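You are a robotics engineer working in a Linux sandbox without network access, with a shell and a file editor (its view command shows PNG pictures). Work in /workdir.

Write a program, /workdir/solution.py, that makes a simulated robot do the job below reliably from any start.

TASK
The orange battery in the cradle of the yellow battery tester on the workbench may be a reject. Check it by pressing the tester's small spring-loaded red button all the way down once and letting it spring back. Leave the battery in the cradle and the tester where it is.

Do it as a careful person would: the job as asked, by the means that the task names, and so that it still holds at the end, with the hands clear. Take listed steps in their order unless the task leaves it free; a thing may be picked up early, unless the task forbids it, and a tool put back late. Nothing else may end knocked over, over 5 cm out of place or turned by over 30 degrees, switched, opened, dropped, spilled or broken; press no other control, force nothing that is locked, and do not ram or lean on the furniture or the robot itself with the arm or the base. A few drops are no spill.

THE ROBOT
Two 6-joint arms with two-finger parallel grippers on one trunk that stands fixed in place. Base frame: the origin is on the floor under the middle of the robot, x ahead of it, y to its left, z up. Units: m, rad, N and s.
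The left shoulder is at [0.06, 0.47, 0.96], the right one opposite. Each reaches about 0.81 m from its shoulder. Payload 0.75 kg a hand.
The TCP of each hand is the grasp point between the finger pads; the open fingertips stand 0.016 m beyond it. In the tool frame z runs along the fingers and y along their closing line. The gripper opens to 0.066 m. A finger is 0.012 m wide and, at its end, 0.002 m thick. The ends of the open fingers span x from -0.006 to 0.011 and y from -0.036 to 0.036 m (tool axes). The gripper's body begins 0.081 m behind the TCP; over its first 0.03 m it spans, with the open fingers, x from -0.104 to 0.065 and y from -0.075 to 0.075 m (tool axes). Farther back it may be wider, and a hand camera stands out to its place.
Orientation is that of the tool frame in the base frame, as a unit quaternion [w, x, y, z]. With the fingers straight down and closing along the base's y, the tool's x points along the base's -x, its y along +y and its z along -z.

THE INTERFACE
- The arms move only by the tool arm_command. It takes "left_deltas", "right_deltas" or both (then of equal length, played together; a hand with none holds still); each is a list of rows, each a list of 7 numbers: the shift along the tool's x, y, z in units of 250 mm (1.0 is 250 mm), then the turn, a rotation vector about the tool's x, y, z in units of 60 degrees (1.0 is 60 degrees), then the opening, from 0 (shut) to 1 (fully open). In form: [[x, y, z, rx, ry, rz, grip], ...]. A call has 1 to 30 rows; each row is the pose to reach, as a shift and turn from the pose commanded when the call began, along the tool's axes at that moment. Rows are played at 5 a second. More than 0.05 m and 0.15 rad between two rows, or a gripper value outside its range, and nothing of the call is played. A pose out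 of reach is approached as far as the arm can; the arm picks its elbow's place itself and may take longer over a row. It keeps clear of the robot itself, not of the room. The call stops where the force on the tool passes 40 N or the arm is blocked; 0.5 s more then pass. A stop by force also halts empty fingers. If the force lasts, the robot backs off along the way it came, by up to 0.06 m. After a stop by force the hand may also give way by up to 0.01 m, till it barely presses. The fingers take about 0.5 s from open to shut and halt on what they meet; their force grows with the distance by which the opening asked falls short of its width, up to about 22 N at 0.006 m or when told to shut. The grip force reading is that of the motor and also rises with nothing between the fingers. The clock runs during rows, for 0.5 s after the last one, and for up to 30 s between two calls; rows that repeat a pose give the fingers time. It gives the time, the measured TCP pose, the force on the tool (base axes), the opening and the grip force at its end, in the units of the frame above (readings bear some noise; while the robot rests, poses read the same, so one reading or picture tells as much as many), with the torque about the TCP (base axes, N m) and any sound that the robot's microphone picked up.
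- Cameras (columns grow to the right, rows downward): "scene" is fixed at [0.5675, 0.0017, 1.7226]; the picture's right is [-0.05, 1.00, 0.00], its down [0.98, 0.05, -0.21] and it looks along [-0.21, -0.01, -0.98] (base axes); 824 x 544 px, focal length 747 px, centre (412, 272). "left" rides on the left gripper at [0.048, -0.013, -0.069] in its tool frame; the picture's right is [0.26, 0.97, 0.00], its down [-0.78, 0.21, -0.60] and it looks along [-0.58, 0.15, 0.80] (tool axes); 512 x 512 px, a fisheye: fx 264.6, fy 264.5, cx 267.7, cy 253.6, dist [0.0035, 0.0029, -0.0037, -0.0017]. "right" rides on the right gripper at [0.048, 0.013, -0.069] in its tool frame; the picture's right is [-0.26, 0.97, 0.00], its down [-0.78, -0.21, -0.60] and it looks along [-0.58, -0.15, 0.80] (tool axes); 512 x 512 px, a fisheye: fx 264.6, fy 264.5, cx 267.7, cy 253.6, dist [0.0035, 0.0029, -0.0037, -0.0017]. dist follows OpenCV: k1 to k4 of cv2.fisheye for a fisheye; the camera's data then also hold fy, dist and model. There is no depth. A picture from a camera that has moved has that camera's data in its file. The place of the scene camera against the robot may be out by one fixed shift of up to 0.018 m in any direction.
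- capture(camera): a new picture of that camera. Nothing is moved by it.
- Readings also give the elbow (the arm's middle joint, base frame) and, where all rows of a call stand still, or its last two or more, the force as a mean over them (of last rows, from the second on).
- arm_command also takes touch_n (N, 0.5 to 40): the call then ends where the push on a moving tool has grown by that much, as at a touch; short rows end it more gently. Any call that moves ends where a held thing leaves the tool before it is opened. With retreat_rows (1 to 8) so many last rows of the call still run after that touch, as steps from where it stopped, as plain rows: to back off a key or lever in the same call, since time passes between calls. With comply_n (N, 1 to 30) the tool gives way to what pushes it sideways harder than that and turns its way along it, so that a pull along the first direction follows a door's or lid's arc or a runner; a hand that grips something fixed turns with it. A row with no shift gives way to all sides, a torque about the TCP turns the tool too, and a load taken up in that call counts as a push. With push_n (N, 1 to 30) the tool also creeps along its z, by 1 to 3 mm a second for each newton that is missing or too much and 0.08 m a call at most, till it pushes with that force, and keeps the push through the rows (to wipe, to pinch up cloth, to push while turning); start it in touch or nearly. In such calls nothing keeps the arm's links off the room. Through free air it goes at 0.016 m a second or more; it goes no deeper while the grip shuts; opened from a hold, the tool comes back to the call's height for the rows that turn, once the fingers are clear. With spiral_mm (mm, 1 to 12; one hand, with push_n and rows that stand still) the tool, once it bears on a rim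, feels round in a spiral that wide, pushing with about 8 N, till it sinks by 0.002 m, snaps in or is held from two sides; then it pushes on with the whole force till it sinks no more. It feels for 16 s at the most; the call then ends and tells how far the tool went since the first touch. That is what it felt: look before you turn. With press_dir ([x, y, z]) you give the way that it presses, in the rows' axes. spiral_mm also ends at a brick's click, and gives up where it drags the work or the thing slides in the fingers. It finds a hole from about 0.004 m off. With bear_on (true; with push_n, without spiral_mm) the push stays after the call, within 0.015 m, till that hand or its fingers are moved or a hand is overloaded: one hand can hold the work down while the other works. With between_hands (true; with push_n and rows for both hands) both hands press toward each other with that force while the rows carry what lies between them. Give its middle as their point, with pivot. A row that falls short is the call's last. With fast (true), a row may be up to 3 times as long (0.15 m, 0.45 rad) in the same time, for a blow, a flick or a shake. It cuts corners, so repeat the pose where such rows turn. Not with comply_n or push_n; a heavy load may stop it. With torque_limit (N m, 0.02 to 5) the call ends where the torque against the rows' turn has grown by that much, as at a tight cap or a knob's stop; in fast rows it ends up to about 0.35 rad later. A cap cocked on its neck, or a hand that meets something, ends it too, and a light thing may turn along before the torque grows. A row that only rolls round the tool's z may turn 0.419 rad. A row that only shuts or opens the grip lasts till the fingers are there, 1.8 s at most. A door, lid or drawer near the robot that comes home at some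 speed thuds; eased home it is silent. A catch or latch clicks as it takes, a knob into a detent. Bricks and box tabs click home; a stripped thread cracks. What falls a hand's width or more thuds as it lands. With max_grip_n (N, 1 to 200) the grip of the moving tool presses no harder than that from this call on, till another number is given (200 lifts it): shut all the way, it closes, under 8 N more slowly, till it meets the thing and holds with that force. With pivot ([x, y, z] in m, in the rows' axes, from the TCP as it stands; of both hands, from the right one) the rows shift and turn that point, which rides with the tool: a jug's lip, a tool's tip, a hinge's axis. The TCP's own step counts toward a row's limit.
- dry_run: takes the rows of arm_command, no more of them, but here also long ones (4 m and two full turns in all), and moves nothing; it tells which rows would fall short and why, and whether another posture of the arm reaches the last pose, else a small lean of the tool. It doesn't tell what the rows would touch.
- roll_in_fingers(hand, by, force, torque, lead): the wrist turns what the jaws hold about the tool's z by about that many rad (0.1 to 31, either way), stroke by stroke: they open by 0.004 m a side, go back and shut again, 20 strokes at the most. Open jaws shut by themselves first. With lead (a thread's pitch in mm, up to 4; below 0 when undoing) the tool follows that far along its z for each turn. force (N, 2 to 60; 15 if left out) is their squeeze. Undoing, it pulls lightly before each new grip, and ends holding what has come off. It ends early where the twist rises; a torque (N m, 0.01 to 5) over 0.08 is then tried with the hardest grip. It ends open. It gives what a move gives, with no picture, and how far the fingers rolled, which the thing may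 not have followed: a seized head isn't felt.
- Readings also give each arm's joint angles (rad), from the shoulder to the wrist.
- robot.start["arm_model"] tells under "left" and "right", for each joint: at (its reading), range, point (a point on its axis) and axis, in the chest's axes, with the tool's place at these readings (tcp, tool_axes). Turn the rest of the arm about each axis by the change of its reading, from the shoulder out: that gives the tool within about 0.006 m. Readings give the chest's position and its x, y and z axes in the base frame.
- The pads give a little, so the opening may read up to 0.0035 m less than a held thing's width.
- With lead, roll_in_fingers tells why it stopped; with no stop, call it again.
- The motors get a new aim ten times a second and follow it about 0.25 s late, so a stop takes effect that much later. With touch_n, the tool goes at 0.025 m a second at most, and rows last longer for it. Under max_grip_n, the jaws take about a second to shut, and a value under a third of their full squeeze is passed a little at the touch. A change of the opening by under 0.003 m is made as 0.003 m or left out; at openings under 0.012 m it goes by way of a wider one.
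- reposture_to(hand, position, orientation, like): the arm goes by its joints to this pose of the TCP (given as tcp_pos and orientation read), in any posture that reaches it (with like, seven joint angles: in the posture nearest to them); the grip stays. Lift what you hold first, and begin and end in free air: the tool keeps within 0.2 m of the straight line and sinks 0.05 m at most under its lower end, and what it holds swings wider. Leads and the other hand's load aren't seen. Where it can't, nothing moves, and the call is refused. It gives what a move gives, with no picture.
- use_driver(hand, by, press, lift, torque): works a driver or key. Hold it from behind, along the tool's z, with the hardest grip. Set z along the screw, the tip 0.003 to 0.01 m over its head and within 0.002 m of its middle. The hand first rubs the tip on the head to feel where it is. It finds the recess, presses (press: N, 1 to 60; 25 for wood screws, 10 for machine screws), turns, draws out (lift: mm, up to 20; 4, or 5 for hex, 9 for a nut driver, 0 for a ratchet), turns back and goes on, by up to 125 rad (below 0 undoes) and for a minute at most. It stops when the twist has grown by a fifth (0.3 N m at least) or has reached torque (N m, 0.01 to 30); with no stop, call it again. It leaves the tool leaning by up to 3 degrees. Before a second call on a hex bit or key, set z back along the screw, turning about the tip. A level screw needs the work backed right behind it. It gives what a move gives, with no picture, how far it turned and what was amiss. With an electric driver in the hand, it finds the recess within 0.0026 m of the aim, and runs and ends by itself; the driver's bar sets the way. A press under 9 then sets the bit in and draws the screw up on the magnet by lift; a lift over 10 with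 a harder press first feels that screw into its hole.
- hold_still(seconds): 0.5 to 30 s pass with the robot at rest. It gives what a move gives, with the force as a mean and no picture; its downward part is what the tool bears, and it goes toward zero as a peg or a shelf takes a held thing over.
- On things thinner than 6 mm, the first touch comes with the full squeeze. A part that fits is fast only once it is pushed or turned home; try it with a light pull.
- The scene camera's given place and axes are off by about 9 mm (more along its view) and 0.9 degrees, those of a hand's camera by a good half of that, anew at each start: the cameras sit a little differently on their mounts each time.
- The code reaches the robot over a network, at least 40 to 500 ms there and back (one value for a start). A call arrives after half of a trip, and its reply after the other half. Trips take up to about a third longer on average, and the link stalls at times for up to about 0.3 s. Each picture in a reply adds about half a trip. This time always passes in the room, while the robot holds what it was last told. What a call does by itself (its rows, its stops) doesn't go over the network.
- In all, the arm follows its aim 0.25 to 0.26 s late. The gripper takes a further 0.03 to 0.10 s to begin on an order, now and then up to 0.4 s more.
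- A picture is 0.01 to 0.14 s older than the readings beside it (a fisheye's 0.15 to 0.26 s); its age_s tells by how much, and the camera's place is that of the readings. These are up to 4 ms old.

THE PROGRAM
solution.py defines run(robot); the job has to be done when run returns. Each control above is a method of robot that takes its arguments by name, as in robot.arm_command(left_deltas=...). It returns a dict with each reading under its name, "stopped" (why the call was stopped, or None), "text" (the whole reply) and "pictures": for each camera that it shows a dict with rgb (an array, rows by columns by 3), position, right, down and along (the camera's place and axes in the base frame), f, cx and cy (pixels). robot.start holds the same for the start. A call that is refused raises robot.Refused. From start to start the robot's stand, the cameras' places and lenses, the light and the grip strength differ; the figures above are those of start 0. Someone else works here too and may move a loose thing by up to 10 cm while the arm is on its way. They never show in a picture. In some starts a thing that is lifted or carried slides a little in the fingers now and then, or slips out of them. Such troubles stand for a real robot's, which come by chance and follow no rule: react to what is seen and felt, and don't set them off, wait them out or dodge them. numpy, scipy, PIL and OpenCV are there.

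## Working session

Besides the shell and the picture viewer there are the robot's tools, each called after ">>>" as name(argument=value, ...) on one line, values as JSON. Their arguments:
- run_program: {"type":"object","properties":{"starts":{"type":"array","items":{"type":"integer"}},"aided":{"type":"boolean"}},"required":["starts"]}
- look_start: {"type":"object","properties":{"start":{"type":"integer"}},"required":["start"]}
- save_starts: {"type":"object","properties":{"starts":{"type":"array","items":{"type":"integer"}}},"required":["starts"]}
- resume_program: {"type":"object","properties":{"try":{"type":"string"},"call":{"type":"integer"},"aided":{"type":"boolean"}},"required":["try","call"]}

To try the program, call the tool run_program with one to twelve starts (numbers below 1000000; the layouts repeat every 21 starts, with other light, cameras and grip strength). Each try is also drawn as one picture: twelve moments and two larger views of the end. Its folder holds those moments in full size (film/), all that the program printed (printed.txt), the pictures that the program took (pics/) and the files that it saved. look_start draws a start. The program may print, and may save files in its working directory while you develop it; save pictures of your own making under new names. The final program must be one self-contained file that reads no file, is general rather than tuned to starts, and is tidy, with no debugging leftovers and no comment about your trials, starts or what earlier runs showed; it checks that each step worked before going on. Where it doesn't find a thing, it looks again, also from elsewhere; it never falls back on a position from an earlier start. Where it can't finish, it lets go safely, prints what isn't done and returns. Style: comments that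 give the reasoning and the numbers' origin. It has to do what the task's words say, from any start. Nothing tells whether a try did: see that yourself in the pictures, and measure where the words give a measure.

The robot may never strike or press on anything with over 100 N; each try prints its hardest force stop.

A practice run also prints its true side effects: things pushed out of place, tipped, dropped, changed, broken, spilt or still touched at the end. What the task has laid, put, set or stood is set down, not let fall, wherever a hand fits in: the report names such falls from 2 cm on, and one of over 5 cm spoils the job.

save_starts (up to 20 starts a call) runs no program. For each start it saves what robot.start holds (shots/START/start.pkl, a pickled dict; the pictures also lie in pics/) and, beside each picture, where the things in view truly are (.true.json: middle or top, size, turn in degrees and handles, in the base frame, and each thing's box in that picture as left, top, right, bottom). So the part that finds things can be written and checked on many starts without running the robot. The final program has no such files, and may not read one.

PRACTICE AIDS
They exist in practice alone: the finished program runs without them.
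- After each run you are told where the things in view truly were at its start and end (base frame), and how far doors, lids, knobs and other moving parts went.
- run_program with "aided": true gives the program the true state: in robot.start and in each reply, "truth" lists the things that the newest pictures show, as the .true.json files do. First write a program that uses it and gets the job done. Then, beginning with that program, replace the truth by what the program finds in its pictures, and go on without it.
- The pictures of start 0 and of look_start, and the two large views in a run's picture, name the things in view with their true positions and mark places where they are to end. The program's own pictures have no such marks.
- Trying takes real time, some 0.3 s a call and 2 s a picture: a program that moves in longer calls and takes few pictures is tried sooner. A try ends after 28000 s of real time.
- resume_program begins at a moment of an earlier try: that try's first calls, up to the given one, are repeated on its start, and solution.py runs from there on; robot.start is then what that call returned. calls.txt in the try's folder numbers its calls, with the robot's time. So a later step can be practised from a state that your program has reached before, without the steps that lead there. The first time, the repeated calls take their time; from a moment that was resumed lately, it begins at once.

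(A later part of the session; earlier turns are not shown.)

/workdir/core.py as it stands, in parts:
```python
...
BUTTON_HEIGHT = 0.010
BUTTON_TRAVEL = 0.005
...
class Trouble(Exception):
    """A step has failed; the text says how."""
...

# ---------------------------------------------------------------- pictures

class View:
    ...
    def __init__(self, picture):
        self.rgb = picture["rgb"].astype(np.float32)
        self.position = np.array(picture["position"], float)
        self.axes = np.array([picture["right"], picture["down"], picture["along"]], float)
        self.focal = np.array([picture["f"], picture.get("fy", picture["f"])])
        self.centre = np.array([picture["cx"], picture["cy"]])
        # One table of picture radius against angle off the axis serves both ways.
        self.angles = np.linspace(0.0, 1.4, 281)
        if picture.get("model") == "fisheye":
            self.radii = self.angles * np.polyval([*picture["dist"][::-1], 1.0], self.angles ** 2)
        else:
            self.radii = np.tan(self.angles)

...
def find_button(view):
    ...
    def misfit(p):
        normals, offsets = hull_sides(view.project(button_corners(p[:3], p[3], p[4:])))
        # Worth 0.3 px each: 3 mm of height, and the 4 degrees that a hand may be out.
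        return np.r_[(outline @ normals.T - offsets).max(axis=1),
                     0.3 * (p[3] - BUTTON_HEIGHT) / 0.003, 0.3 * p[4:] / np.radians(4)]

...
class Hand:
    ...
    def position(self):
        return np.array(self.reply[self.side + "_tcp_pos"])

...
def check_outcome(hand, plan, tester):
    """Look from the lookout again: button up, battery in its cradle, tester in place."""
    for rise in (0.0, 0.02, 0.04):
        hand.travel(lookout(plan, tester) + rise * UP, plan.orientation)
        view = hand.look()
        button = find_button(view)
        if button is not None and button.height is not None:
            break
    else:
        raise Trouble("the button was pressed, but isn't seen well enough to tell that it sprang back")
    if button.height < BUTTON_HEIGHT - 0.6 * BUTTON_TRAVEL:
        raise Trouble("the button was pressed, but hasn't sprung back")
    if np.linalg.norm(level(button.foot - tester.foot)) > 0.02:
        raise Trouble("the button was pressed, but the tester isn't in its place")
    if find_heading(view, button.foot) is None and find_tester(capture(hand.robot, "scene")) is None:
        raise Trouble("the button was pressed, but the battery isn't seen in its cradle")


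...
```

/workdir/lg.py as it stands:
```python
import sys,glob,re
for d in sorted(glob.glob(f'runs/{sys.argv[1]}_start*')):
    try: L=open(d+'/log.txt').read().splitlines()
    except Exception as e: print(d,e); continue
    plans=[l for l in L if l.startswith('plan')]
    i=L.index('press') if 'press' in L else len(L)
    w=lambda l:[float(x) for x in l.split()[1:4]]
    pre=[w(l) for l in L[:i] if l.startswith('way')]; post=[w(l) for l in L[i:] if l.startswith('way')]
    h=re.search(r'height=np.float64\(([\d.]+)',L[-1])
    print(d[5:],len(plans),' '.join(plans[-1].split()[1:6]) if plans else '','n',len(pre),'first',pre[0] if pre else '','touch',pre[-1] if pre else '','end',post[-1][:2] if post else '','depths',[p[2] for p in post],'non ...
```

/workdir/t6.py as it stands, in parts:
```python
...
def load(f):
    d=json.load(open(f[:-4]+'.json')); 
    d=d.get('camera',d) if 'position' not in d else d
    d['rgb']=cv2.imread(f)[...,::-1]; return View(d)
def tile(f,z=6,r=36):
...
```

```bash
cd /workdir && python3 - <<'EOF'
s=open('core.py').read()
s=s.replace('''        # Worth 0.3 px each: 3 mm of height, and the 4 degrees that a hand may be out.
''','''        # Weak ties, in pixels: to the unpressed height, and to an upright axis
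        # within the 4 degrees or so by which a hand's orientation may be out.
''').replace("0.3 * p[4:] / np.radians(4)","2.0 * p[4:] / np.radians(4)")
s=s.replace("if button.height < BUTTON_HEIGHT - 0.6 * BUTTON_TRAVEL:","if button.height < BUTTON_HEIGHT - BUTTON_TRAVEL / 2:")
open('core.py','w').write(s)
import pickle
T={n:[round(float(x),4) for x in pickle.load(open(f'shots/{n}/start.pkl','rb'))['pictures']['scene']['position']] for n in range(20,40)}
open('faults.py','w').write('''

_T = %r
_run2, _search, _ft, _plan2, _ci = run, search, find_tester, plan_press, close_in
def run(robot):
    global search, find_tester, plan_press, close_in
    n = min(_T, key=lambda n: np.linalg.norm(np.subtract(_T[n], robot.start["pictures"]["scene"]["position"])))
    mode = (n - 20) %% 10; c = [0]
    print("MODE", n, mode)
    if mode in (0, 1, 2, 3):
        off = [(0.07, 0, 0), (-0.07, 0.02, 0), (0, 0.1, 0), (0.0, -0.075, 0)][mode]
        def search(robot, hands):
            t = _search(robot, hands); c[0] += 1
            return t._replace(foot=t.foot + off) if c[0] == 1 else t
    if mode in (4, 5):
        def plan_press(start, sides, tester): return _plan2(start, ["left"], tester)
    if mode in (6, 7):
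        def find_tester(view):
            c[0] += 1
            blind = c[0] <= (4 if mode == 6 else 10) or (view.rgb.shape[1] > 600)
            return None if blind else _ft(view)
    if mode == 8:
        def close_in(hand, plan):
            g = _ci(hand, plan); c[0] += 1
            if c[0] == 1: raise Trouble("injected")
            return g
    if mode == 9:
        def find_tester(view): return None
    _run2(robot)
''' % T)
EOF
cat core.py devtail.py faults.py > solution.py && python3 -c "import solution"
```

```text
(no output)
```

>>> run_program(starts=[20,21,22,23,24,25,26,27,28,29], aided=true)

```text
start 20: the program ran to its end; ended at 70 s after 56 calls; force stops 0; side effects: none; picture: runs/007_start20/film.png
truly, at the start (base frame, m): battery test button middle [0.639, -0.027, 0.933], slid to -0.0 (shut 0.0, open 0.005); vice handle middle [0.37, 0.28, 0.975], turned to 0.0 degrees (shut 0.0, open 360.0); rechargeable battery middle [0.505, -0.1, 0.907], turned -180.0 degrees; rechargeable battery middle [0.505, -0.16, 0.907], turned -180.0 degrees; vice jaw middle [0.473, 0.28, 0.974], slid to 0.0 (shut 0.0, open 0.043); rechargeable battery middle [0.505, -0.22, 0.907], turned -180.0 degrees; rechargeable battery middle [0.637, 0.025, 0.936], turned 90.0 degrees; battery tester middle [0.655, 0.01, 0.95], turned -90.0 degrees; charger switch middle [0.654, -0.247, 0.943], turned to -0.0 degrees (shut 0.0, open 50.0)
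truly, at the end (base frame, m): battery test button middle [0.639, -0.027, 0.933], slid to -0.0 (shut 0.0, open 0.005); vice handle middle [0.37, 0.28, 0.975], turned to 0.0 degrees (shut 0.0, open 360.0); rechargeable battery middle [0.505, -0.1, 0.907], turned -180.0 degrees; vice jaw middle [0.473, 0.28, 0.974], slid to 0.0 (shut 0.0, open 0.043); rechargeable battery middle [0.505, -0.16, 0.907], turned -180.0 degrees; rechargeable battery middle [0.505, -0.22, 0.907], turned -180.0 degrees; rechargeable battery middle [0.637, 0.025, 0.936], turned 90.0 degrees; battery tester middle [0.655, 0.01, 0.95], turned -90.0 degrees; charger switch middle [0.654, -0.247, 0.943], turned to -0.0 degrees (shut 0.0, open 50.0)
truly, parts that move: battery test button slides from 0 (shut) to 5 (open) mm: -0 at the start, -0 to 5 on the way, -0 at the end; vice handle turns from 0 (shut) to 360 (open) degrees: 0 at the start, 0 to 0 on the way, 0 at the end; vice jaw slides from 0 (shut) to 43 (open) mm: 0 at the start, 0 to 0 on the way, 0 at the end; charger switch turns from 0 (shut) to 50 (open) degrees: -0 at the start, -0 to -0 on the way, -0 at the end; driver drawer slides from 0 (shut) to 330 (open) mm: 0 at the start, 0 to 0 on the way, 0 at the end; wrench drawer slides from 0 (shut) to 330 (open) mm: 0 at the start, 0 to 0 on the way, 0 at the end; radio tuning knob turns from 0 (shut) to 270 (open) degrees: 0 at the start, 0 to 0 on the way, 0 at the end; radio volume knob turns from 0 (shut) to 270 (open) degrees: 0 at the start, 0 to 0 on the way, 0 at the end
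MODE 20 0
Starting again: the button is out of reach.
Done: the button went down to its stop once and sprang back.

start 21: the program ran to its end; ended at 80 s after 58 calls; force stops 0; side effects: none; picture: runs/007_start21/film.png
truly, at the start (base frame, m): battery test button middle [0.589, -0.077, 0.933], slid to -0.0 (shut 0.0, open 0.005); vice handle middle [0.32, 0.23, 0.975], turned to 0.0 degrees (shut 0.0, open 360.0); vice jaw middle [0.423, 0.23, 0.974], slid to 0.0 (shut 0.0, open 0.043); rechargeable battery middle [0.455, -0.21, 0.907], turned -180.0 degrees; rechargeable battery middle [0.455, -0.15, 0.907], turned -180.0 degrees; rechargeable battery middle [0.455, -0.27, 0.907], turned -180.0 degrees; rechargeable battery middle [0.587, -0.025, 0.936], turned 90.0 degrees; charger switch middle [0.604, -0.297, 0.943], turned to -0.0 degrees (shut 0.0, open 50.0); battery tester middle [0.605, -0.04, 0.95], turned -90.0 degrees; battery charger middle [0.63, -0.25, 0.932], turned -90.0 degrees; driver drawer middle [0.574, 0.043, 0.777], slid to 0.0 (shut 0.0, open 0.33); sanding block middle [0.475, -0.52, 0.915], turned -180.0 degrees
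truly, at the end (base frame, m): battery test button middle [0.59, -0.077, 0.933], slid to -0.0 (shut 0.0, open 0.005); vice handle middle [0.32, 0.23, 0.975], turned to 0.0 degrees (shut 0.0, open 360.0); vice jaw middle [0.423, 0.23, 0.974], slid to 0.0 (shut 0.0, open 0.043); rechargeable battery middle [0.455, -0.21, 0.907], turned -180.0 degrees; rechargeable battery middle [0.455, -0.15, 0.907], turned -180.0 degrees; rechargeable battery middle [0.455, -0.27, 0.907], turned -180.0 degrees; rechargeable battery middle [0.588, -0.025, 0.936], turned 90.0 degrees; battery tester middle [0.606, -0.04, 0.95], turned -90.0 degrees; battery charger middle [0.63, -0.25, 0.932], turned -90.0 degrees; driver drawer middle [0.574, 0.043, 0.777], slid to 0.0 (shut 0.0, open 0.33); sanding block middle [0.475, -0.52, 0.915], turned -180.0 degrees
truly, parts that move: battery test button slides from 0 (shut) to 5 (open) mm: -0 at the start, -0 to 5 on the way, -0 at the end; vice handle turns from 0 (shut) to 360 (open) degrees: 0 at the start, 0 to 0 on the way, 0 at the end; vice jaw slides from 0 (shut) to 43 (open) mm: 0 at the start, 0 to 0 on the way, 0 at the end; charger switch turns from 0 (shut) to 50 (open) degrees: -0 at the start, -0 to -0 on the way, -0 at the end; driver drawer slides from 0 (shut) to 330 (open) mm: 0 at the start, 0 to 0 on the way, 0 at the end; wrench drawer slides from 0 (shut) to 330 (open) mm: 0 at the start, 0 to 0 on the way, 0 at the end; radio tuning knob turns from 0 (shut) to 270 (open) degrees: 0 at the start, 0 to 0 on the way, 0 at the end; radio volume knob turns from 0 (shut) to 270 (open) degrees: 0 at the start, 0 to 0 on the way, 0 at the end
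MODE 21 1
Starting again: the button isn't where it was seen.
Done: the button went down to its stop once and sprang back.

start 22: the program ran to its end; ended at 55 s after 60 calls; force stops 0; side effects: none; picture: runs/007_start22/film.png
truly, at the start (base frame, m): battery test button middle [0.589, -0.027, 0.933], slid to -0.0 (shut 0.0, open 0.005); vice handle middle [0.32, 0.28, 0.975], turned to 0.0 degrees (shut 0.0, open 360.0); rechargeable battery middle [0.455, -0.1, 0.907], turned -180.0 degrees; rechargeable battery middle [0.455, -0.16, 0.907], turned -180.0 degrees; vice jaw middle [0.423, 0.28, 0.974], slid to 0.0 (shut 0.0, open 0.043); rechargeable battery middle [0.455, -0.22, 0.907], turned -180.0 degrees; rechargeable battery middle [0.587, 0.025, 0.936], turned 90.0 degrees; battery tester middle [0.605, 0.01, 0.95], turned -90.0 degrees; charger switch middle [0.604, -0.247, 0.943], turned to -0.0 degrees (shut 0.0, open 50.0); battery charger middle [0.63, -0.2, 0.932], turned -90.0 degrees; driver drawer middle [0.574, 0.093, 0.777], slid to 0.0 (shut 0.0, open 0.33); sanding block middle [0.475, -0.47, 0.915], turned -180.0 degrees
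truly, at the end (base frame, m): battery test button middle [0.589, -0.027, 0.933], slid to -0.0 (shut 0.0, open 0.005); vice handle middle [0.32, 0.28, 0.975], turned to 0.0 degrees (shut 0.0, open 360.0); rechargeable battery middle [0.455, -0.1, 0.907], turned -180.0 degrees; rechargeable battery middle [0.455, -0.16, 0.907], turned -180.0 degrees; vice jaw middle [0.423, 0.28, 0.974], slid to 0.0 (shut 0.0, open 0.043); rechargeable battery middle [0.455, -0.22, 0.907], turned -180.0 degrees; rechargeable battery middle [0.587, 0.025, 0.936], turned 90.0 degrees; battery tester middle [0.605, 0.01, 0.95], turned -90.0 degrees; charger switch middle [0.604, -0.247, 0.943], turned to -0.0 degrees (shut 0.0, open 50.0); battery charger middle [0.63, -0.2, 0.932], turned -90.0 degrees; driver drawer middle [0.574, 0.093, 0.777], slid to 0.0 (shut 0.0, open 0.33); sanding block middle [0.475, -0.47, 0.915], turned -180.0 degrees
truly, parts that move: battery test button slides from 0 (shut) to 5 (open) mm: -0 at the start, -0 to 5 on the way, -0 at the end; vice handle turns from 0 (shut) to 360 (open) degrees: 0 at the start, 0 to 0 on the way, 0 at the end; vice jaw slides from 0 (shut) to 43 (open) mm: 0 at the start, 0 to 0 on the way, 0 at the end; charger switch turns from 0 (shut) to 50 (open) degrees: -0 at the start, -0 to -0 on the way, -0 at the end; driver drawer slides from 0 (shut) to 330 (open) mm: 0 at the start, 0 to 0 on the way, 0 at the end; radio tuning knob turns from 0 (shut) to 270 (open) degrees: 0 at the start, 0 to 0 on the way, 0 at the end; radio volume knob turns from 0 (shut) to 270 (open) degrees: 0 at the start, 0 to 0 on the way, 0 at the end; wrench drawer slides from 0 (shut) to 330 (open) mm: 0 at the start, 0 to 0 on the way, 0 at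 the end
MODE 22 2
Starting again: the button isn't where it was seen.
Done: the button went down to its stop once and sprang back.

start 23: the program ran to its end; ended at 70 s after 53 calls; force stops 0; side effects: none; picture: runs/007_start23/film.png
truly, at the start (base frame, m): battery test button middle [0.639, -0.027, 0.933], slid to -0.0 (shut 0.0, open 0.005); vice handle middle [0.37, 0.28, 0.975], turned to 0.0 degrees (shut 0.0, open 360.0); vice jaw middle [0.473, 0.28, 0.974], slid to 0.0 (shut 0.0, open 0.043); rechargeable battery middle [0.505, -0.1, 0.907], turned -180.0 degrees; rechargeable battery middle [0.505, -0.16, 0.907], turned -180.0 degrees; rechargeable battery middle [0.505, -0.22, 0.907], turned -180.0 degrees; rechargeable battery middle [0.637, 0.025, 0.936], turned 90.0 degrees; battery tester middle [0.655, 0.01, 0.95], turned -90.0 degrees; charger switch middle [0.654, -0.247, 0.943], turned to -0.0 degrees (shut 0.0, open 50.0)
truly, at the end (base frame, m): battery test button middle [0.639, -0.027, 0.933], slid to -0.0 (shut 0.0, open 0.005); vice handle middle [0.37, 0.28, 0.975], turned to 0.0 degrees (shut 0.0, open 360.0); vice jaw middle [0.473, 0.28, 0.974], slid to 0.0 (shut 0.0, open 0.043); rechargeable battery middle [0.505, -0.1, 0.907], turned -180.0 degrees; rechargeable battery middle [0.505, -0.16, 0.907], turned -180.0 degrees; rechargeable battery middle [0.505, -0.22, 0.907], turned -180.0 degrees; rechargeable battery middle [0.637, 0.025, 0.936], turned 90.0 degrees; battery tester middle [0.655, 0.01, 0.95], turned -90.0 degrees; charger switch middle [0.654, -0.247, 0.943], turned to -0.0 degrees (shut 0.0, open 50.0)
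truly, parts that move: battery test button slides from 0 (shut) to 5 (open) mm: -0 at the start, -0 to 5 on the way, -0 at the end; vice handle turns from 0 (shut) to 360 (open) degrees: 0 at the start, 0 to 0 on the way, 0 at the end; vice jaw slides from 0 (shut) to 43 (open) mm: 0 at the start, 0 to 0 on the way, 0 at the end; charger switch turns from 0 (shut) to 50 (open) degrees: -0 at the start, -0 to -0 on the way, -0 at the end; driver drawer slides from 0 (shut) to 330 (open) mm: 0 at the start, 0 to 0 on the way, 0 at the end; wrench drawer slides from 0 (shut) to 330 (open) mm: 0 at the start, 0 to 0 on the way, 0 at the end; radio tuning knob turns from 0 (shut) to 270 (open) degrees: 0 at the start, 0 to 0 on the way, 0 at the end; radio volume knob turns from 0 (shut) to 270 (open) degrees: 0 at the start, 0 to 0 on the way, 0 at the end
MODE 23 3
Done: the button went down to its stop once and sprang back.

start 24: the program crashed; ended at 1 s after 4 calls; force stops 0; side effects: none; picture: runs/007_start24/film.png
truly, at the start (base frame, m): battery test button middle [0.589, -0.077, 0.933], slid to -0.0 (shut 0.0, open 0.005); vice handle middle [0.32, 0.23, 0.975], turned to 0.0 degrees (shut 0.0, open 360.0); rechargeable battery middle [0.455, -0.21, 0.907], turned -180.0 degrees; rechargeable battery middle [0.455, -0.15, 0.907], turned -180.0 degrees; vice jaw middle [0.423, 0.23, 0.974], slid to 0.0 (shut 0.0, open 0.043); rechargeable battery middle [0.455, -0.27, 0.907], turned -180.0 degrees; charger switch middle [0.604, -0.297, 0.943], turned to -0.0 degrees (shut 0.0, open 50.0); rechargeable battery middle [0.587, -0.025, 0.936], turned 90.0 degrees; battery tester middle [0.605, -0.04, 0.95], turned -90.0 degrees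; battery charger middle [0.63, -0.25, 0.932], turned -90.0 degrees; sanding block middle [0.475, -0.52, 0.915], turned -180.0 degrees; driver drawer middle [0.574, 0.043, 0.777], slid to 0.0 (shut 0.0, open 0.33)
truly, at the end (base frame, m): battery test button middle [0.589, -0.077, 0.933], slid to -0.0 (shut 0.0, open 0.005); vice handle middle [0.32, 0.23, 0.975], turned to 0.0 degrees (shut 0.0, open 360.0); rechargeable battery middle [0.455, -0.21, 0.907], turned -180.0 degrees; rechargeable battery middle [0.455, -0.15, 0.907], turned -180.0 degrees; vice jaw middle [0.423, 0.23, 0.974], slid to 0.0 (shut 0.0, open 0.043); rechargeable battery middle [0.455, -0.27, 0.907], turned -180.0 degrees; charger switch middle [0.604, -0.297, 0.943], turned to -0.0 degrees (shut 0.0, open 50.0); rechargeable battery middle [0.587, -0.025, 0.936], turned 90.0 degrees; battery tester middle [0.605, -0.04, 0.95], turned -90.0 degrees; battery charger middle [0.63, -0.25, 0.932], turned -90.0 degrees; sanding block middle [0.475, -0.52, 0.915], turned -180.0 degrees; driver drawer middle [0.574, 0.043, 0.777], slid to 0.0 (shut 0.0, open 0.33)
truly, parts that move: battery test button slides from 0 (shut) to 5 (open) mm: -0 at the start, -0 to -0 on the way, -0 at the end; vice handle turns from 0 (shut) to 360 (open) degrees: 0 at the start, 0 to 0 on the way, 0 at the end; vice jaw slides from 0 (shut) to 43 (open) mm: 0 at the start, 0 to 0 on the way, 0 at the end; charger switch turns from 0 (shut) to 50 (open) degrees: -0 at the start, -0 to -0 on the way, -0 at the end; driver drawer slides from 0 (shut) to 330 (open) mm: 0 at the start, 0 to 0 on the way, 0 at the end
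MODE 24 4
Starting again: the button is out of reach.
Starting again: the button is out of reach.
Starting again: the button is out of reach.
Starting again: the button is out of reach.
Not done: the button hasn't been pressed.
Traceback (most recent call last):
  File "solution.py", line 622, in run
    _run2(robot)
    ~~~~~^^^^^^^
  File "solution.py", line 592, in run
    _LOG.append("last %s maxF %.0f" % (_LAST[0], max(_F)))
                                                 ~~~^^^^
ValueError: max() iterable argument is empty

start 25: the program crashed; ended at 2 s after 4 calls; force stops 0; side effects: none; picture: runs/007_start25/film.png
truly, at the start (base frame, m): battery test button middle [0.589, -0.027, 0.933], slid to -0.0 (shut 0.0, open 0.005); vice handle middle [0.32, 0.28, 0.975], turned to 0.0 degrees (shut 0.0, open 360.0); vice jaw middle [0.423, 0.28, 0.974], slid to 0.0 (shut 0.0, open 0.043); rechargeable battery middle [0.455, -0.1, 0.907], turned -180.0 degrees; rechargeable battery middle [0.455, -0.16, 0.907], turned -180.0 degrees; rechargeable battery middle [0.455, -0.22, 0.907], turned -180.0 degrees; rechargeable battery middle [0.587, 0.025, 0.936], turned 90.0 degrees; battery tester middle [0.605, 0.01, 0.95], turned -90.0 degrees; charger switch middle [0.604, -0.247, 0.943], turned to -0.0 degrees (shut 0.0, open 50.0); battery charger middle [0.63, -0.2, 0.932], turned -90.0 degrees
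truly, at the end (base frame, m): battery test button middle [0.589, -0.027, 0.933], slid to -0.0 (shut 0.0, open 0.005); vice handle middle [0.32, 0.28, 0.975], turned to 0.0 degrees (shut 0.0, open 360.0); vice jaw middle [0.423, 0.28, 0.974], slid to 0.0 (shut 0.0, open 0.043); rechargeable battery middle [0.455, -0.1, 0.907], turned -180.0 degrees; rechargeable battery middle [0.455, -0.16, 0.907], turned -180.0 degrees; rechargeable battery middle [0.455, -0.22, 0.907], turned -180.0 degrees; rechargeable battery middle [0.587, 0.025, 0.936], turned 90.0 degrees; battery tester middle [0.605, 0.01, 0.95], turned -90.0 degrees; charger switch middle [0.604, -0.247, 0.943], turned to -0.0 degrees (shut 0.0, open 50.0); battery charger middle [0.63, -0.2, 0.932], turned -90.0 degrees
truly, parts that move: battery test button slides from 0 (shut) to 5 (open) mm: -0 at the start, -0 to -0 on the way, -0 at the end; vice handle turns from 0 (shut) to 360 (open) degrees: 0 at the start, 0 to 0 on the way, 0 at the end; vice jaw slides from 0 (shut) to 43 (open) mm: 0 at the start, 0 to 0 on the way, 0 at the end; charger switch turns from 0 (shut) to 50 (open) degrees: -0 at the start, -0 to -0 on the way, -0 at the end
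MODE 25 5
Starting again: the button is out of reach.
Starting again: the button is out of reach.
Starting again: the button is out of reach.
Starting again: the button is out of reach.
Not done: the button hasn't been pressed.
Traceback (most recent call last):
  File "solution.py", line 622, in run
    _run2(robot)
    ~~~~~^^^^^^^
  File "solution.py", line 592, in run
    _LOG.append("last %s maxF %.0f" % (_LAST[0], max(_F)))
                                                 ~~~^^^^
ValueError: max() iterable argument is empty

start 26: the program ran to its end; ended at 59 s after 62 calls; force stops 0; side effects: none; picture: runs/007_start26/film.png
truly, at the start (base frame, m): battery test button middle [0.639, -0.027, 0.933], slid to -0.0 (shut 0.0, open 0.005); vice handle middle [0.37, 0.28, 0.975], turned to 0.0 degrees (shut 0.0, open 360.0); rechargeable battery middle [0.505, -0.1, 0.907], turned -180.0 degrees; rechargeable battery middle [0.505, -0.16, 0.907], turned -180.0 degrees; vice jaw middle [0.473, 0.28, 0.974], slid to 0.0 (shut 0.0, open 0.043); rechargeable battery middle [0.505, -0.22, 0.907], turned -180.0 degrees; rechargeable battery middle [0.637, 0.025, 0.936], turned 90.0 degrees; battery tester middle [0.655, 0.01, 0.95], turned -90.0 degrees; charger switch middle [0.654, -0.247, 0.943], turned to -0.0 degrees (shut 0.0, open 50.0)
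truly, at the end (base frame, m): battery test button middle [0.639, -0.027, 0.933], slid to -0.0 (shut 0.0, open 0.005); vice handle middle [0.37, 0.28, 0.975], turned to 0.0 degrees (shut 0.0, open 360.0); rechargeable battery middle [0.505, -0.1, 0.907], turned -180.0 degrees; rechargeable battery middle [0.505, -0.16, 0.907], turned -180.0 degrees; vice jaw middle [0.473, 0.28, 0.974], slid to 0.0 (shut 0.0, open 0.043); rechargeable battery middle [0.505, -0.22, 0.907], turned -180.0 degrees; rechargeable battery middle [0.637, 0.025, 0.936], turned 90.0 degrees; battery tester middle [0.655, 0.01, 0.95], turned -90.0 degrees
truly, parts that move: battery test button slides from 0 (shut) to 5 (open) mm: -0 at the start, -0 to 5 on the way, -0 at the end; vice handle turns from 0 (shut) to 360 (open) degrees: 0 at the start, 0 to 0 on the way, 0 at the end; vice jaw slides from 0 (shut) to 43 (open) mm: 0 at the start, 0 to 0 on the way, 0 at the end; charger switch turns from 0 (shut) to 50 (open) degrees: -0 at the start, -0 to -0 on the way, -0 at the end; driver drawer slides from 0 (shut) to 330 (open) mm: 0 at the start, 0 to 0 on the way, 0 at the end; wrench drawer slides from 0 (shut) to 330 (open) mm: 0 at the start, 0 to 0 on the way, 0 at the end; radio tuning knob turns from 0 (shut) to 270 (open) degrees: 0 at the start, 0 to 0 on the way, 0 at the end; radio volume knob turns from 0 (shut) to 270 (open) degrees: 0 at the start, 0 to 0 on the way, 0 at the end
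MODE 26 6
Done: the button went down to its stop once and sprang back.

start 27: the program ran to its end; ended at 66 s after 75 calls; force stops 0; side effects: none; picture: runs/007_start27/film.png
truly, at the start (base frame, m): battery test button middle [0.589, -0.077, 0.933], slid to -0.0 (shut 0.0, open 0.005); vice handle middle [0.32, 0.23, 0.975], turned to 0.0 degrees (shut 0.0, open 360.0); vice jaw middle [0.423, 0.23, 0.974], slid to 0.0 (shut 0.0, open 0.043); rechargeable battery middle [0.455, -0.15, 0.907], turned -180.0 degrees; rechargeable battery middle [0.455, -0.21, 0.907], turned -180.0 degrees; rechargeable battery middle [0.455, -0.27, 0.907], turned -180.0 degrees; charger switch middle [0.604, -0.297, 0.943], turned to -0.0 degrees (shut 0.0, open 50.0); rechargeable battery middle [0.587, -0.025, 0.936], turned 90.0 degrees; battery tester middle [0.605, -0.04, 0.95], turned -90.0 degrees; battery charger middle [0.63, -0.25, 0.932], turned -90.0 degrees; sanding block middle [0.475, -0.52, 0.915], turned -180.0 degrees; driver drawer middle [0.574, 0.043, 0.777], slid to 0.0 (shut 0.0, open 0.33)
truly, at the end (base frame, m): battery test button middle [0.588, -0.077, 0.933], slid to -0.0 (shut 0.0, open 0.005); vice handle middle [0.32, 0.23, 0.975], turned to 0.0 degrees (shut 0.0, open 360.0); vice jaw middle [0.423, 0.23, 0.974], slid to 0.0 (shut 0.0, open 0.043); rechargeable battery middle [0.455, -0.21, 0.907], turned -180.0 degrees; rechargeable battery middle [0.455, -0.15, 0.907], turned -180.0 degrees; rechargeable battery middle [0.455, -0.27, 0.907], turned -180.0 degrees; charger switch middle [0.604, -0.297, 0.943], turned to -0.0 degrees (shut 0.0, open 50.0); rechargeable battery middle [0.586, -0.025,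 0.936], turned 90.0 degrees; battery tester middle [0.604, -0.041, 0.95], turned -90.0 degrees; battery charger middle [0.63, -0.25, 0.932], turned -90.0 degrees; sanding block middle [0.475, -0.52, 0.915], turned -180.0 degrees; driver drawer middle [0.574, 0.043, 0.777], slid to 0.0 (shut 0.0, open 0.33)
truly, parts that move: battery test button slides from 0 (shut) to 5 (open) mm: -0 at the start, -0 to 5 on the way, -0 at the end; vice handle turns from 0 (shut) to 360 (open) degrees: 0 at the start, 0 to 0 on the way, 0 at the end; vice jaw slides from 0 (shut) to 43 (open) mm: 0 at the start, 0 to 0 on the way, 0 at the end; charger switch turns from 0 (shut) to 50 (open) degrees: -0 at the start, -0 to -0 on the way, -0 at the end; driver drawer slides from 0 (shut) to 330 (open) mm: 0 at the start, 0 to 0 on the way, 0 at the end; wrench drawer slides from 0 (shut) to 330 (open) mm: 0 at the start, 0 to 0 on the way, 0 at the end; radio tuning knob turns from 0 (shut) to 270 (open) degrees: 0 at the start, 0 to 0 on the way, 0 at the end; radio volume knob turns from 0 (shut) to 270 (open) degrees: 0 at the start, 0 to 0 on the way, 0 at the end
MODE 27 7
Starting again: the tester's button isn't seen.
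Done: the button went down to its stop once and sprang back.

start 28: the program ran to its end; ended at 77 s after 79 calls; force stops 0; side effects: none; picture: runs/007_start28/film.png
truly, at the start (base frame, m): battery test button middle [0.589, -0.027, 0.933], slid to -0.0 (shut 0.0, open 0.005); vice handle middle [0.32, 0.28, 0.975], turned to 0.0 degrees (shut 0.0, open 360.0); vice jaw middle [0.423, 0.28, 0.974], slid to 0.0 (shut 0.0, open 0.043); rechargeable battery middle [0.455, -0.16, 0.907], turned -180.0 degrees; rechargeable battery middle [0.455, -0.22, 0.907], turned -180.0 degrees; rechargeable battery middle [0.455, -0.1, 0.907], turned -180.0 degrees; rechargeable battery middle [0.587, 0.025, 0.936], turned 90.0 degrees; charger switch middle [0.604, -0.247, 0.943], turned to -0.0 degrees (shut 0.0, open 50.0); battery tester middle [0.605, 0.01, 0.95], turned -90.0 degrees; battery charger middle [0.63, -0.2, 0.932], turned -90.0 degrees; sanding block middle [0.475, -0.47, 0.915], turned -180.0 degrees; driver drawer middle [0.574, 0.093, 0.777], slid to 0.0 (shut 0.0, open 0.33)
truly, at the end (base frame, m): battery test button middle [0.589, -0.027, 0.933], slid to -0.0 (shut 0.0, open 0.005); vice handle middle [0.32, 0.28, 0.975], turned to 0.0 degrees (shut 0.0, open 360.0); vice jaw middle [0.423, 0.28, 0.974], slid to 0.0 (shut 0.0, open 0.043); rechargeable battery middle [0.455, -0.16, 0.907], turned -180.0 degrees; rechargeable battery middle [0.455, -0.22, 0.907], turned -180.0 degrees; rechargeable battery middle [0.455, -0.1, 0.907], turned -180.0 degrees; rechargeable battery middle [0.587, 0.025, 0.936], turned 90.0 degrees; charger switch middle [0.604, -0.247, 0.943], turned to -0.0 degrees (shut 0.0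, open 50.0); battery tester middle [0.605, 0.01, 0.95], turned -90.0 degrees; battery charger middle [0.63, -0.2, 0.932], turned -90.0 degrees; sanding block middle [0.475, -0.47, 0.915], turned -180.0 degrees; driver drawer middle [0.574, 0.093, 0.777], slid to 0.0 (shut 0.0, open 0.33)
truly, parts that move: battery test button slides from 0 (shut) to 5 (open) mm: -0 at the start, -0 to 5 on the way, -0 at the end; vice handle turns from 0 (shut) to 360 (open) degrees: 0 at the start, 0 to 0 on the way, 0 at the end; vice jaw slides from 0 (shut) to 43 (open) mm: 0 at the start, 0 to 0 on the way, 0 at the end; charger switch turns from 0 (shut) to 50 (open) degrees: -0 at the start, -0 to -0 on the way, -0 at the end; driver drawer slides from 0 (shut) to 330 (open) mm: 0 at the start, 0 to 0 on the way, 0 at the end; wrench drawer slides from 0 (shut) to 330 (open) mm: 0 at the start, 0 to 0 on the way, 0 at the end; radio tuning knob turns from 0 (shut) to 270 (open) degrees: 0 at the start, 0 to 0 on the way, 0 at the end; radio volume knob turns from 0 (shut) to 270 (open) degrees: 0 at the start, 0 to 0 on the way, 0 at the end
MODE 28 8
Starting again: injected.
Done: the button went down to its stop once and sprang back.

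start 29: the program ran to its end; ended at 98 s after 96 calls; force stops 0; side effects: none; picture: runs/007_start29/film.png
truly, at the start (base frame, m): battery test button middle [0.639, -0.027, 0.933], slid to -0.0 (shut 0.0, open 0.005); vice handle middle [0.37, 0.28, 0.975], turned to 0.0 degrees (shut 0.0, open 360.0); rechargeable battery middle [0.505, -0.16, 0.907], turned -180.0 degrees; rechargeable battery middle [0.505, -0.22, 0.907], turned -180.0 degrees; rechargeable battery middle [0.505, -0.1, 0.907], turned -180.0 degrees; vice jaw middle [0.473, 0.28, 0.974], slid to 0.0 (shut 0.0, open 0.043); charger switch middle [0.654, -0.247, 0.943], turned to -0.0 degrees (shut 0.0, open 50.0); rechargeable battery middle [0.637, 0.025, 0.936], turned 90.0 degrees; sanding block middle [0.525, -0.47, 0.915], turned -180.0 degrees; battery charger middle [0.68, -0.2, 0.932], turned -90.0 degrees; battery tester middle [0.655, 0.01, 0.95], turned -90.0 degrees
truly, at the end (base frame, m): battery test button middle [0.639, -0.027, 0.933], slid to -0.0 (shut 0.0, open 0.005); vice handle middle [0.37, 0.28, 0.975], turned to 0.0 degrees (shut 0.0, open 360.0); rechargeable battery middle [0.505, -0.16, 0.907], turned -180.0 degrees; rechargeable battery middle [0.505, -0.22, 0.907], turned -180.0 degrees; rechargeable battery middle [0.505, -0.1, 0.907], turned -180.0 degrees; vice jaw middle [0.473, 0.28, 0.974], slid to 0.0 (shut 0.0, open 0.043); charger switch middle [0.654, -0.247, 0.943], turned to -0.0 degrees (shut 0.0, open 50.0); rechargeable battery middle [0.637, 0.025, 0.936], turned 90.0 degrees; sanding block middle [0.525, -0.47, 0.915], turned -180.0 degrees; battery charger middle [0.68, -0.2, 0.932], turned -90.0 degrees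; battery tester middle [0.655, 0.01, 0.95], turned -90.0 degrees
truly, parts that move: battery test button slides from 0 (shut) to 5 (open) mm: -0 at the start, -0 to -0 on the way, -0 at the end; vice handle turns from 0 (shut) to 360 (open) degrees: 0 at the start, 0 to 0 on the way, 0 at the end; vice jaw slides from 0 (shut) to 43 (open) mm: 0 at the start, 0 to 0 on the way, 0 at the end; charger switch turns from 0 (shut) to 50 (open) degrees: -0 at the start, -0 to -0 on the way, -0 at the end; wrench drawer slides from 0 (shut) to 330 (open) mm: 0 at the start, 0 to 0 on the way, 0 at the end; driver drawer slides from 0 (shut) to 330 (open) mm: 0 at the start, 0 to 0 on the way, 0 at the end
MODE 29 9
Starting again: the tester's button isn't seen.
Starting again: the tester's button isn't seen.
Starting again: the tester's button isn't seen.
Starting again: the tester's button isn't seen.
Not done: the button hasn't been pressed.
```

```bash
cd /workdir && python3 lg.py 007; grep -h plan runs/007_start2[0-5]/log.txt
```

```text
007_start20 2 right lean 57 bearing 37 n 10 first [62.4, 4.4, -96.0] touch [2.2, -0.7, -1.0] end [-1.3, -1.0] depths [-0.3, 1.6, 2.5, 2.9, 3.9, 4.8, 5.4, 5.6, 5.6, 5.6, 5.6] none 0 h 10.1 26
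007_start21 3 right lean 43 bearing 36 n 9 first [61.2, 3.2, -106.7] touch [1.2, -0.3, -0.2] end [-1.3, -1.2] depths [1.2, 2.2, 3.5, 5.1, 5.9, 6.0, 5.8, 5.6] none 0 h 9.4 24
007_start22 3 right lean 47 bearing 40 n 9 first [72.1, 0.7, -100.5] touch [1.4, -0.3, -0.5] end [-2.1, -0.9] depths [1.1, 1.2, 3.6, 4.2, 4.4, 5.8, 5.8, 5.8, 5.8, 6.0] none 0 h 9.5 23
007_start23 2 right lean 56 bearing 38 n 11 first [71.0, 1.7, -108.3] touch [0.1, -0.1, -2.0] end [-3.0, 0.7] depths [1.0, 3.1, 3.2, 5.2, 5.7, 5.6, 5.7, 5.7, 5.7] none 0 h 10.2 31
runs/007_start24 [Errno 2] No such file or directory: 'runs/007_start24/log.txt'
runs/007_start25 [Errno 2] No such file or directory: 'runs/007_start25/log.txt'
007_start26 2 right lean 60 bearing 38 n 9 first [51.2, -0.0, -86.8] touch [-0.6, -1.1, -2.0] end [-4.3, -2.4] depths [1.1, 1.9, 2.0, 2.5, 3.8, 4.3, 5.9, 6.2, 6.2, 6.2, 5.0] none 0 h 10.2 30
007_start27 2 right lean 44 bearing 37 n 8 first [65.6, 7.2, -117.4] touch [0.2, 0.5, -0.6] end [-1.3, 0.8] depths [1.7, 2.7, 4.0, 5.4, 5.8, 5.8, 5.8, 5.8] none 0 h 9.7 35
007_start28 4 right lean 50 bearing 40 n 18 first [67.5, -0.8, -96.8] touch [0.9, 1.4, -1.2] end [-4.1, 1.2] depths [-0.8, 2.1, 2.3, 3.6, 5.4, 5.6, 5.7, 5.6, 5.8] none 0 h 9.6 23
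007_start29 0  n 0 first  touch  end  depths [] none 0 h None 31
plan right lean 56 bearing 36 cost 2.09 foot [ 0.645 -0.03   0.91 ] heading 0
plan right lean 57 bearing 37 cost 2.28 foot [ 0.646 -0.027  0.919] heading -3
plan right lean 36 bearing 5 cost 0.00 foot [ 0.505 -0.066  0.904] heading -1
plan right lean 38 bearing 37 cost 0.02 foot [ 0.575 -0.087  0.906] heading -1
plan right lean 43 bearing 36 cost 0.24 foot [ 0.596 -0.08   0.925] heading -0
plan left lean 50 bearing -1 cost 1.14 foot [0.588 0.065 0.914] heading -1
plan right lean 47 bearing 39 cost 0.57 foot [ 0.589 -0.034  0.912] heading -1
plan right lean 47 bearing 40 cost 0.54 foot [ 0.586 -0.038  0.924] heading 2
plan right lean 47 bearing 34 cost 0.58 foot [ 0.635 -0.096  0.914] heading 0
plan right lean 56 bearing 38 cost 1.91 foot [ 0.634 -0.029  0.93 ] heading -2
```

```bash
cd /workdir && tail -14 runs/007_start26/log.txt; head -8 runs/007_start27/log.txt; python3 - <<'EOF'
from t6 import *
G=lambda s:sorted(glob.glob(f'runs/007_start{s}/pics/*right.png'))
T=[tile(f) for f in G(26)[-4:-1]]
row=np.hstack(T+[np.zeros_like(T[0])])
fs=sorted(glob.glob('runs/007_start29/pics/*right.png'))[2:5]+sorted(glob.glob('runs/007_start29/pics/*left.png'))[2:5]
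ims=[cv2.resize(cv2.imread(f),(432,432)) for f in fs]+[np.zeros_like(T[0])]*2
cv2.imwrite('m0.png',np.vstack([row,np.hstack(ims[:4]),np.hstack(ims[4:8])]))
for f in fs: print(f,find_tester(load(f)))
EOF
```

```text
press
way   0.2  -1.2    1.1 now 0.1 pos [630.3 -34.  960. ] F [7.1, 5.1, 6.2]
way   0.6  -1.4    1.9 now 1.2 pos [630.  -34.2 958.8] F [7.7, 5.4, 5.4]
way   0.3  -1.5    2.0 now 1.4 pos [630.  -34.1 958.6] F [-1.6, -1.1, 5.9]
way  -0.6  -1.4    2.5 now 1.9 pos [630.5 -33.7 958. ] F [-0.4, -2.3, 5.6]
way  -0.6  -1.7    3.8 now 3.1 pos [631.3 -32.9 956.7] F [-1.6, -0.4, 9.0]
way  -1.8  -1.7    4.3 now 3.7 pos [631.5 -32.2 956.2] F [4.5, 4.3, 8.3]
way  -2.4  -1.8    5.9 now 5.0 pos [632.  -32.3 954.7] F [-0.3, 1.1, 8.7]
way  -2.9  -1.8    6.2 now 5.0 pos [632.5 -32.1 954.4] F [12.3, 8.6, 10.8]
way  -2.9  -2.0    6.2 now 5.0 pos [632.5 -31.9 954.4] F [7.9, 5.8, 11.0]
way  -3.2  -2.3    6.2 now 5.0 pos [632.4 -31.3 954.3] F [6.7, 5.2, 11.8]
way  -4.3  -2.4    5.0 now 5.0 pos [633.1 -31.1 954.2] F [5.6, 4.4, 13.7]
pressed (np.float64(0.006227196324344653), np.True_)
last Button(foot=array([ 0.65483184, -0.01865813,  0.93697582]), height=np.float64(0.010150665231244353)) maxF 30
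plan right lean 43 bearing 36 cost 0.23 foot [ 0.597 -0.088  0.933] heading 2
plan right lean 44 bearing 37 cost 0.26 foot [ 0.595 -0.08   0.93 ] heading 3
way  65.6   7.2 -117.4 now -0.0 pos [ 539.4 -124.  1075.3] F [3.8, 2.6, 8.0]
way  23.7   6.1  -43.4 now -0.0 pos [ 569.6  -94.4 1000.6] F [-17.0, -13.9, -3.6]
way   1.9  -0.7  -27.3 now -0.0 pos [581.5 -76.1 985.8] F [-19.6, -15.9, -5.4]
way  -1.0  -0.3  -22.0 now -0.0 pos [583.2 -74.6 980.2] F [3.5, 2.2, 5.6]
way   0.1   0.3  -11.7 now -0.0 pos [582.4 -75.3 970. ] F [6.5, 4.0, 5.6]
way  -0.7   0.5   -9.3 now -0.0 pos [583.  -74.7 967.4] F [4.1, 2.9, 7.0]
runs/007_start29/pics/006_right.png None
runs/007_start29/pics/009_right.png Tester(foot=array([ 0.64724281, -0.03263924,  0.90732807]), heading=np.float64(-0.03180959072338729))
runs/007_start29/pics/012_right.png Tester(foot=array([ 0.64617189, -0.03992632,  0.9135163 ]), heading=np.float64(-0.03334608751299526))
runs/007_start29/pics/016_left.png Tester(foot=array([ 0.62937864, -0.06641801,  0.93652814]), heading=np.float64(-0.028065104661825668))
runs/007_start29/pics/020_left.png Tester(foot=array([ 0.63096744, -0.06704678,  0.93458513]), heading=np.float64(-0.028949240723333602))
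runs/007_start29/pics/023_left.png Tester(foot=array([ 0.62481719, -0.06303253,  0.93948067]), heading=np.float64(-0.03317777651913441))
```

View /workdir/m0.png

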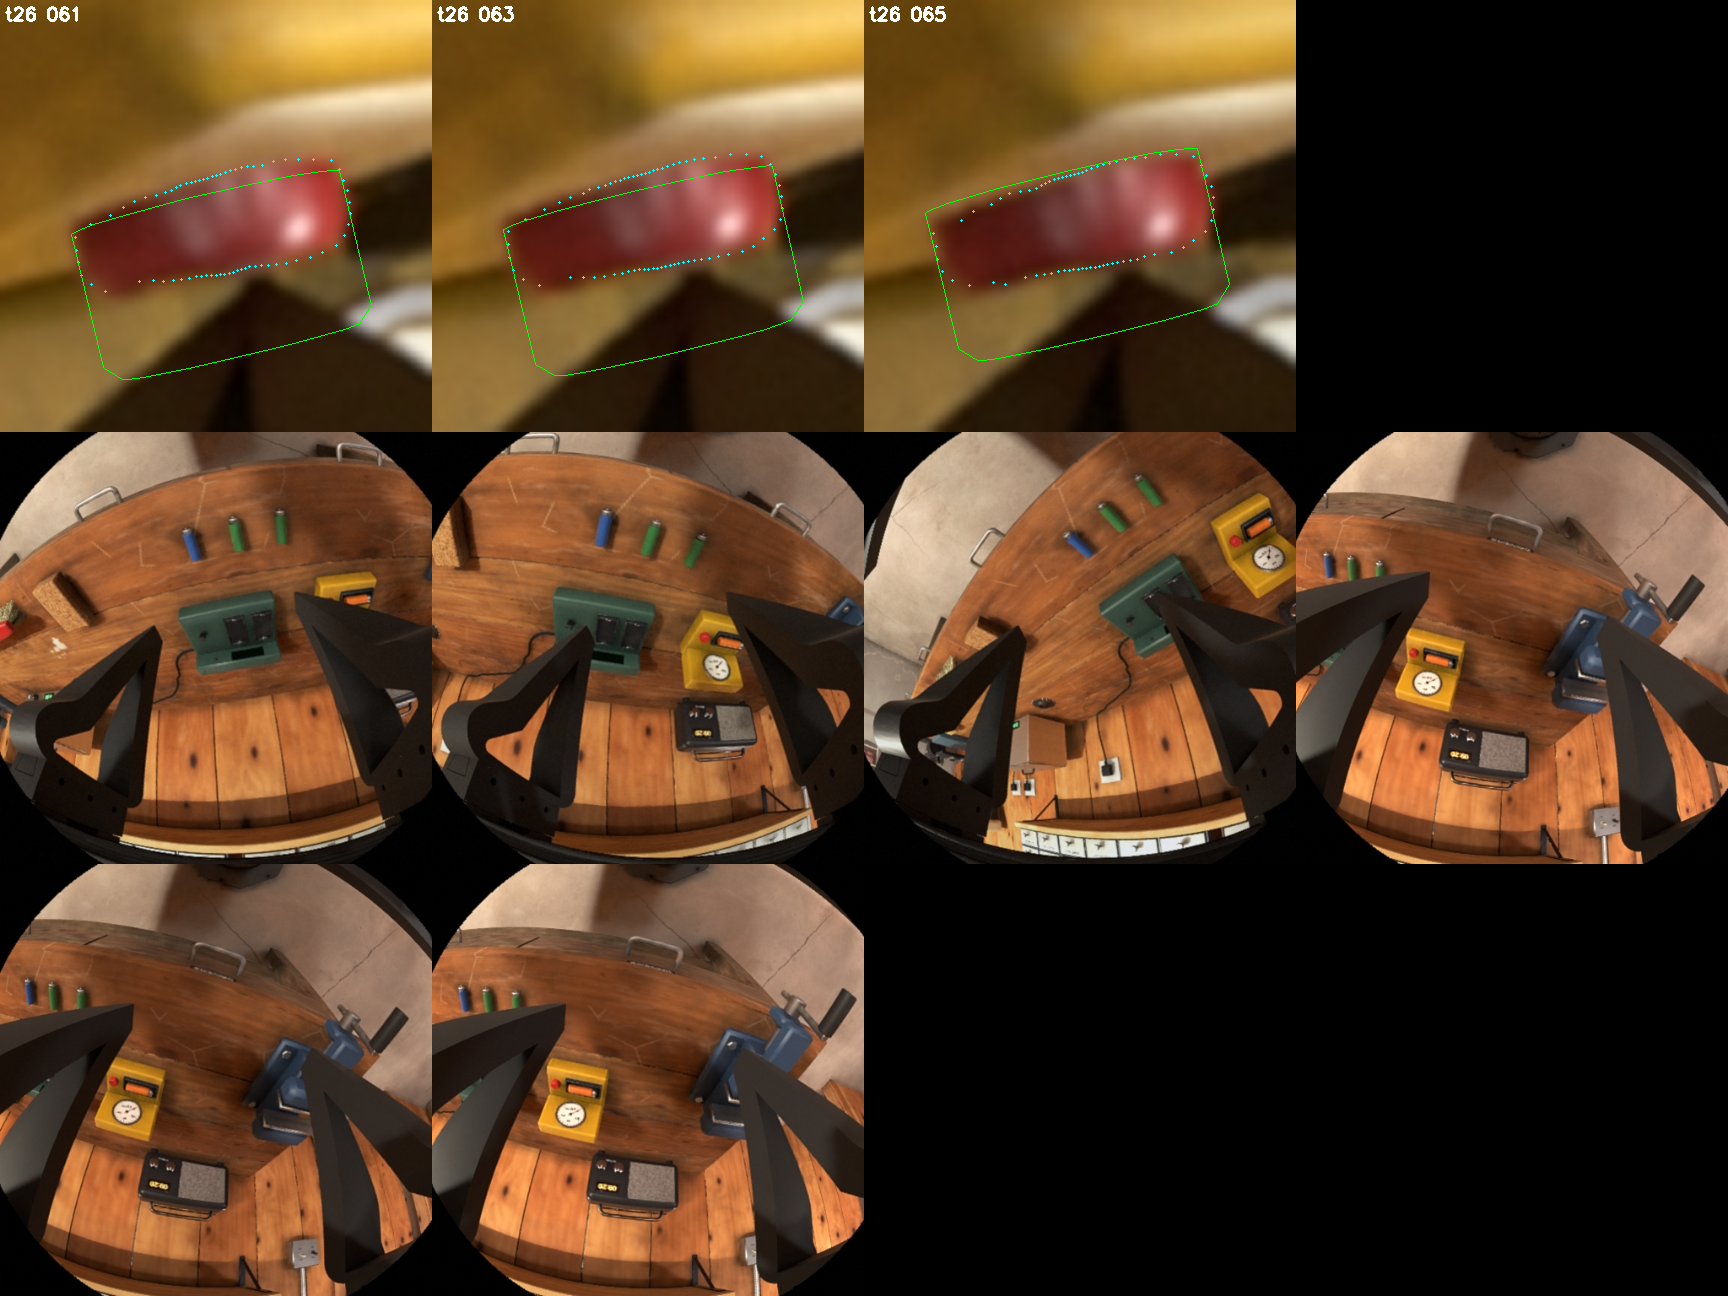

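```bash
cd /workdir && ls runs/007_start29; sed -n 1,30p runs/007_start29/calls.txt | cut -c1-260; python3 - <<'EOF'
from t6 import *
for f in sorted(glob.glob('runs/007_start29/pics/*left.png'))[:9]+sorted(glob.glob('runs/007_start29/pics/*right.png'))[:9]:
    v=load(f); print(f[-14:],v.position.round(3),v.axes[2].round(2),v.axes[0].round(2))
EOF
```

```text
calls.txt
film
film.png
log.txt
pics
printed.txt
solution.py
1 0.2 s capture
2 0.6 s capture
3 1.1 s capture
4 1.5 s capture
5 4.4 s arm_command
6 4.7 s capture
7 5.1 s capture
8 7.7 s arm_command
9 8.0 s capture
10 8.4 s capture
11 11.9 s arm_command
12 12.2 s capture
13 12.6 s capture
14 15.6 s arm_command
15 17.4 s arm_command
16 17.7 s capture
17 18.1 s capture
18 19.3 s arm_command
19 19.5 s capture
20 19.9 s capture
21 21.3 s arm_command
22 21.6 s capture
23 22.0 s capture
24 24.3 s arm_command
25 24.6 s capture
26 25.0 s capture
27 25.4 s capture
28 25.9 s capture
29 28.8 s arm_command
30 29.1 s capture
s/000_left.png [0.23  0.07  1.195] [ 0.57  0.16 -0.8 ] [-0.26  0.97  0.01]
s/003_left.png [0.23  0.07  1.195] [ 0.57  0.16 -0.8 ] [-0.26  0.97  0.01]
s/016_left.png [0.299 0.072 1.208] [ 0.68  0.15 -0.72] [-0.25  0.97 -0.03]
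s/020_left.png [0.302 0.072 1.206] [ 0.68  0.17 -0.71] [-0.27  0.96 -0.03]
s/023_left.png [0.313 0.075 1.199] [ 0.7   0.12 -0.7 ] [-0.2   0.98 -0.03]
s/028_left.png [0.233 0.068 1.188] [ 0.57  0.18 -0.8 ] [-0.25  0.97  0.03]
s/041_left.png [0.301 0.077 1.214] [ 0.69  0.15 -0.71] [-0.25  0.97 -0.05]
s/045_left.png [0.302 0.077 1.214] [ 0.69  0.15 -0.7 ] [-0.26  0.96 -0.05]
s/048_left.png [0.311 0.082 1.211] [ 0.72  0.09 -0.69] [-0.18  0.98 -0.06]
/000_right.png [ 0.257 -0.168  1.162] [ 0.57 -0.16 -0.81] [ 0.25  0.97 -0.01]
/002_right.png [ 0.257 -0.168  1.162] [ 0.57 -0.16 -0.81] [ 0.25  0.97 -0.01]
/006_right.png [ 0.388 -0.169  1.179] [ 0.76 -0.15 -0.64] [0.25 0.97 0.06]
/009_right.png [ 0.399 -0.197  1.167] [ 0.73  0.23 -0.64] [-0.26  0.96  0.05]
/012_right.png [ 0.401 -0.142  1.191] [ 0.59 -0.5  -0.63] [0.7  0.71 0.08]
/027_right.png [ 0.258 -0.165  1.153] [ 0.57 -0.18 -0.8 ] [ 0.26  0.96 -0.03]
/031_right.png [ 0.385 -0.17   1.188] [ 0.76 -0.14 -0.63] [0.24 0.97 0.08]
/034_right.png [ 0.398 -0.198  1.167] [ 0.73  0.22 -0.65] [-0.26  0.97  0.05]
/037_right.png [ 0.401 -0.143  1.189] [ 0.59 -0.5  -0.63] [0.69 0.72 0.08]
```

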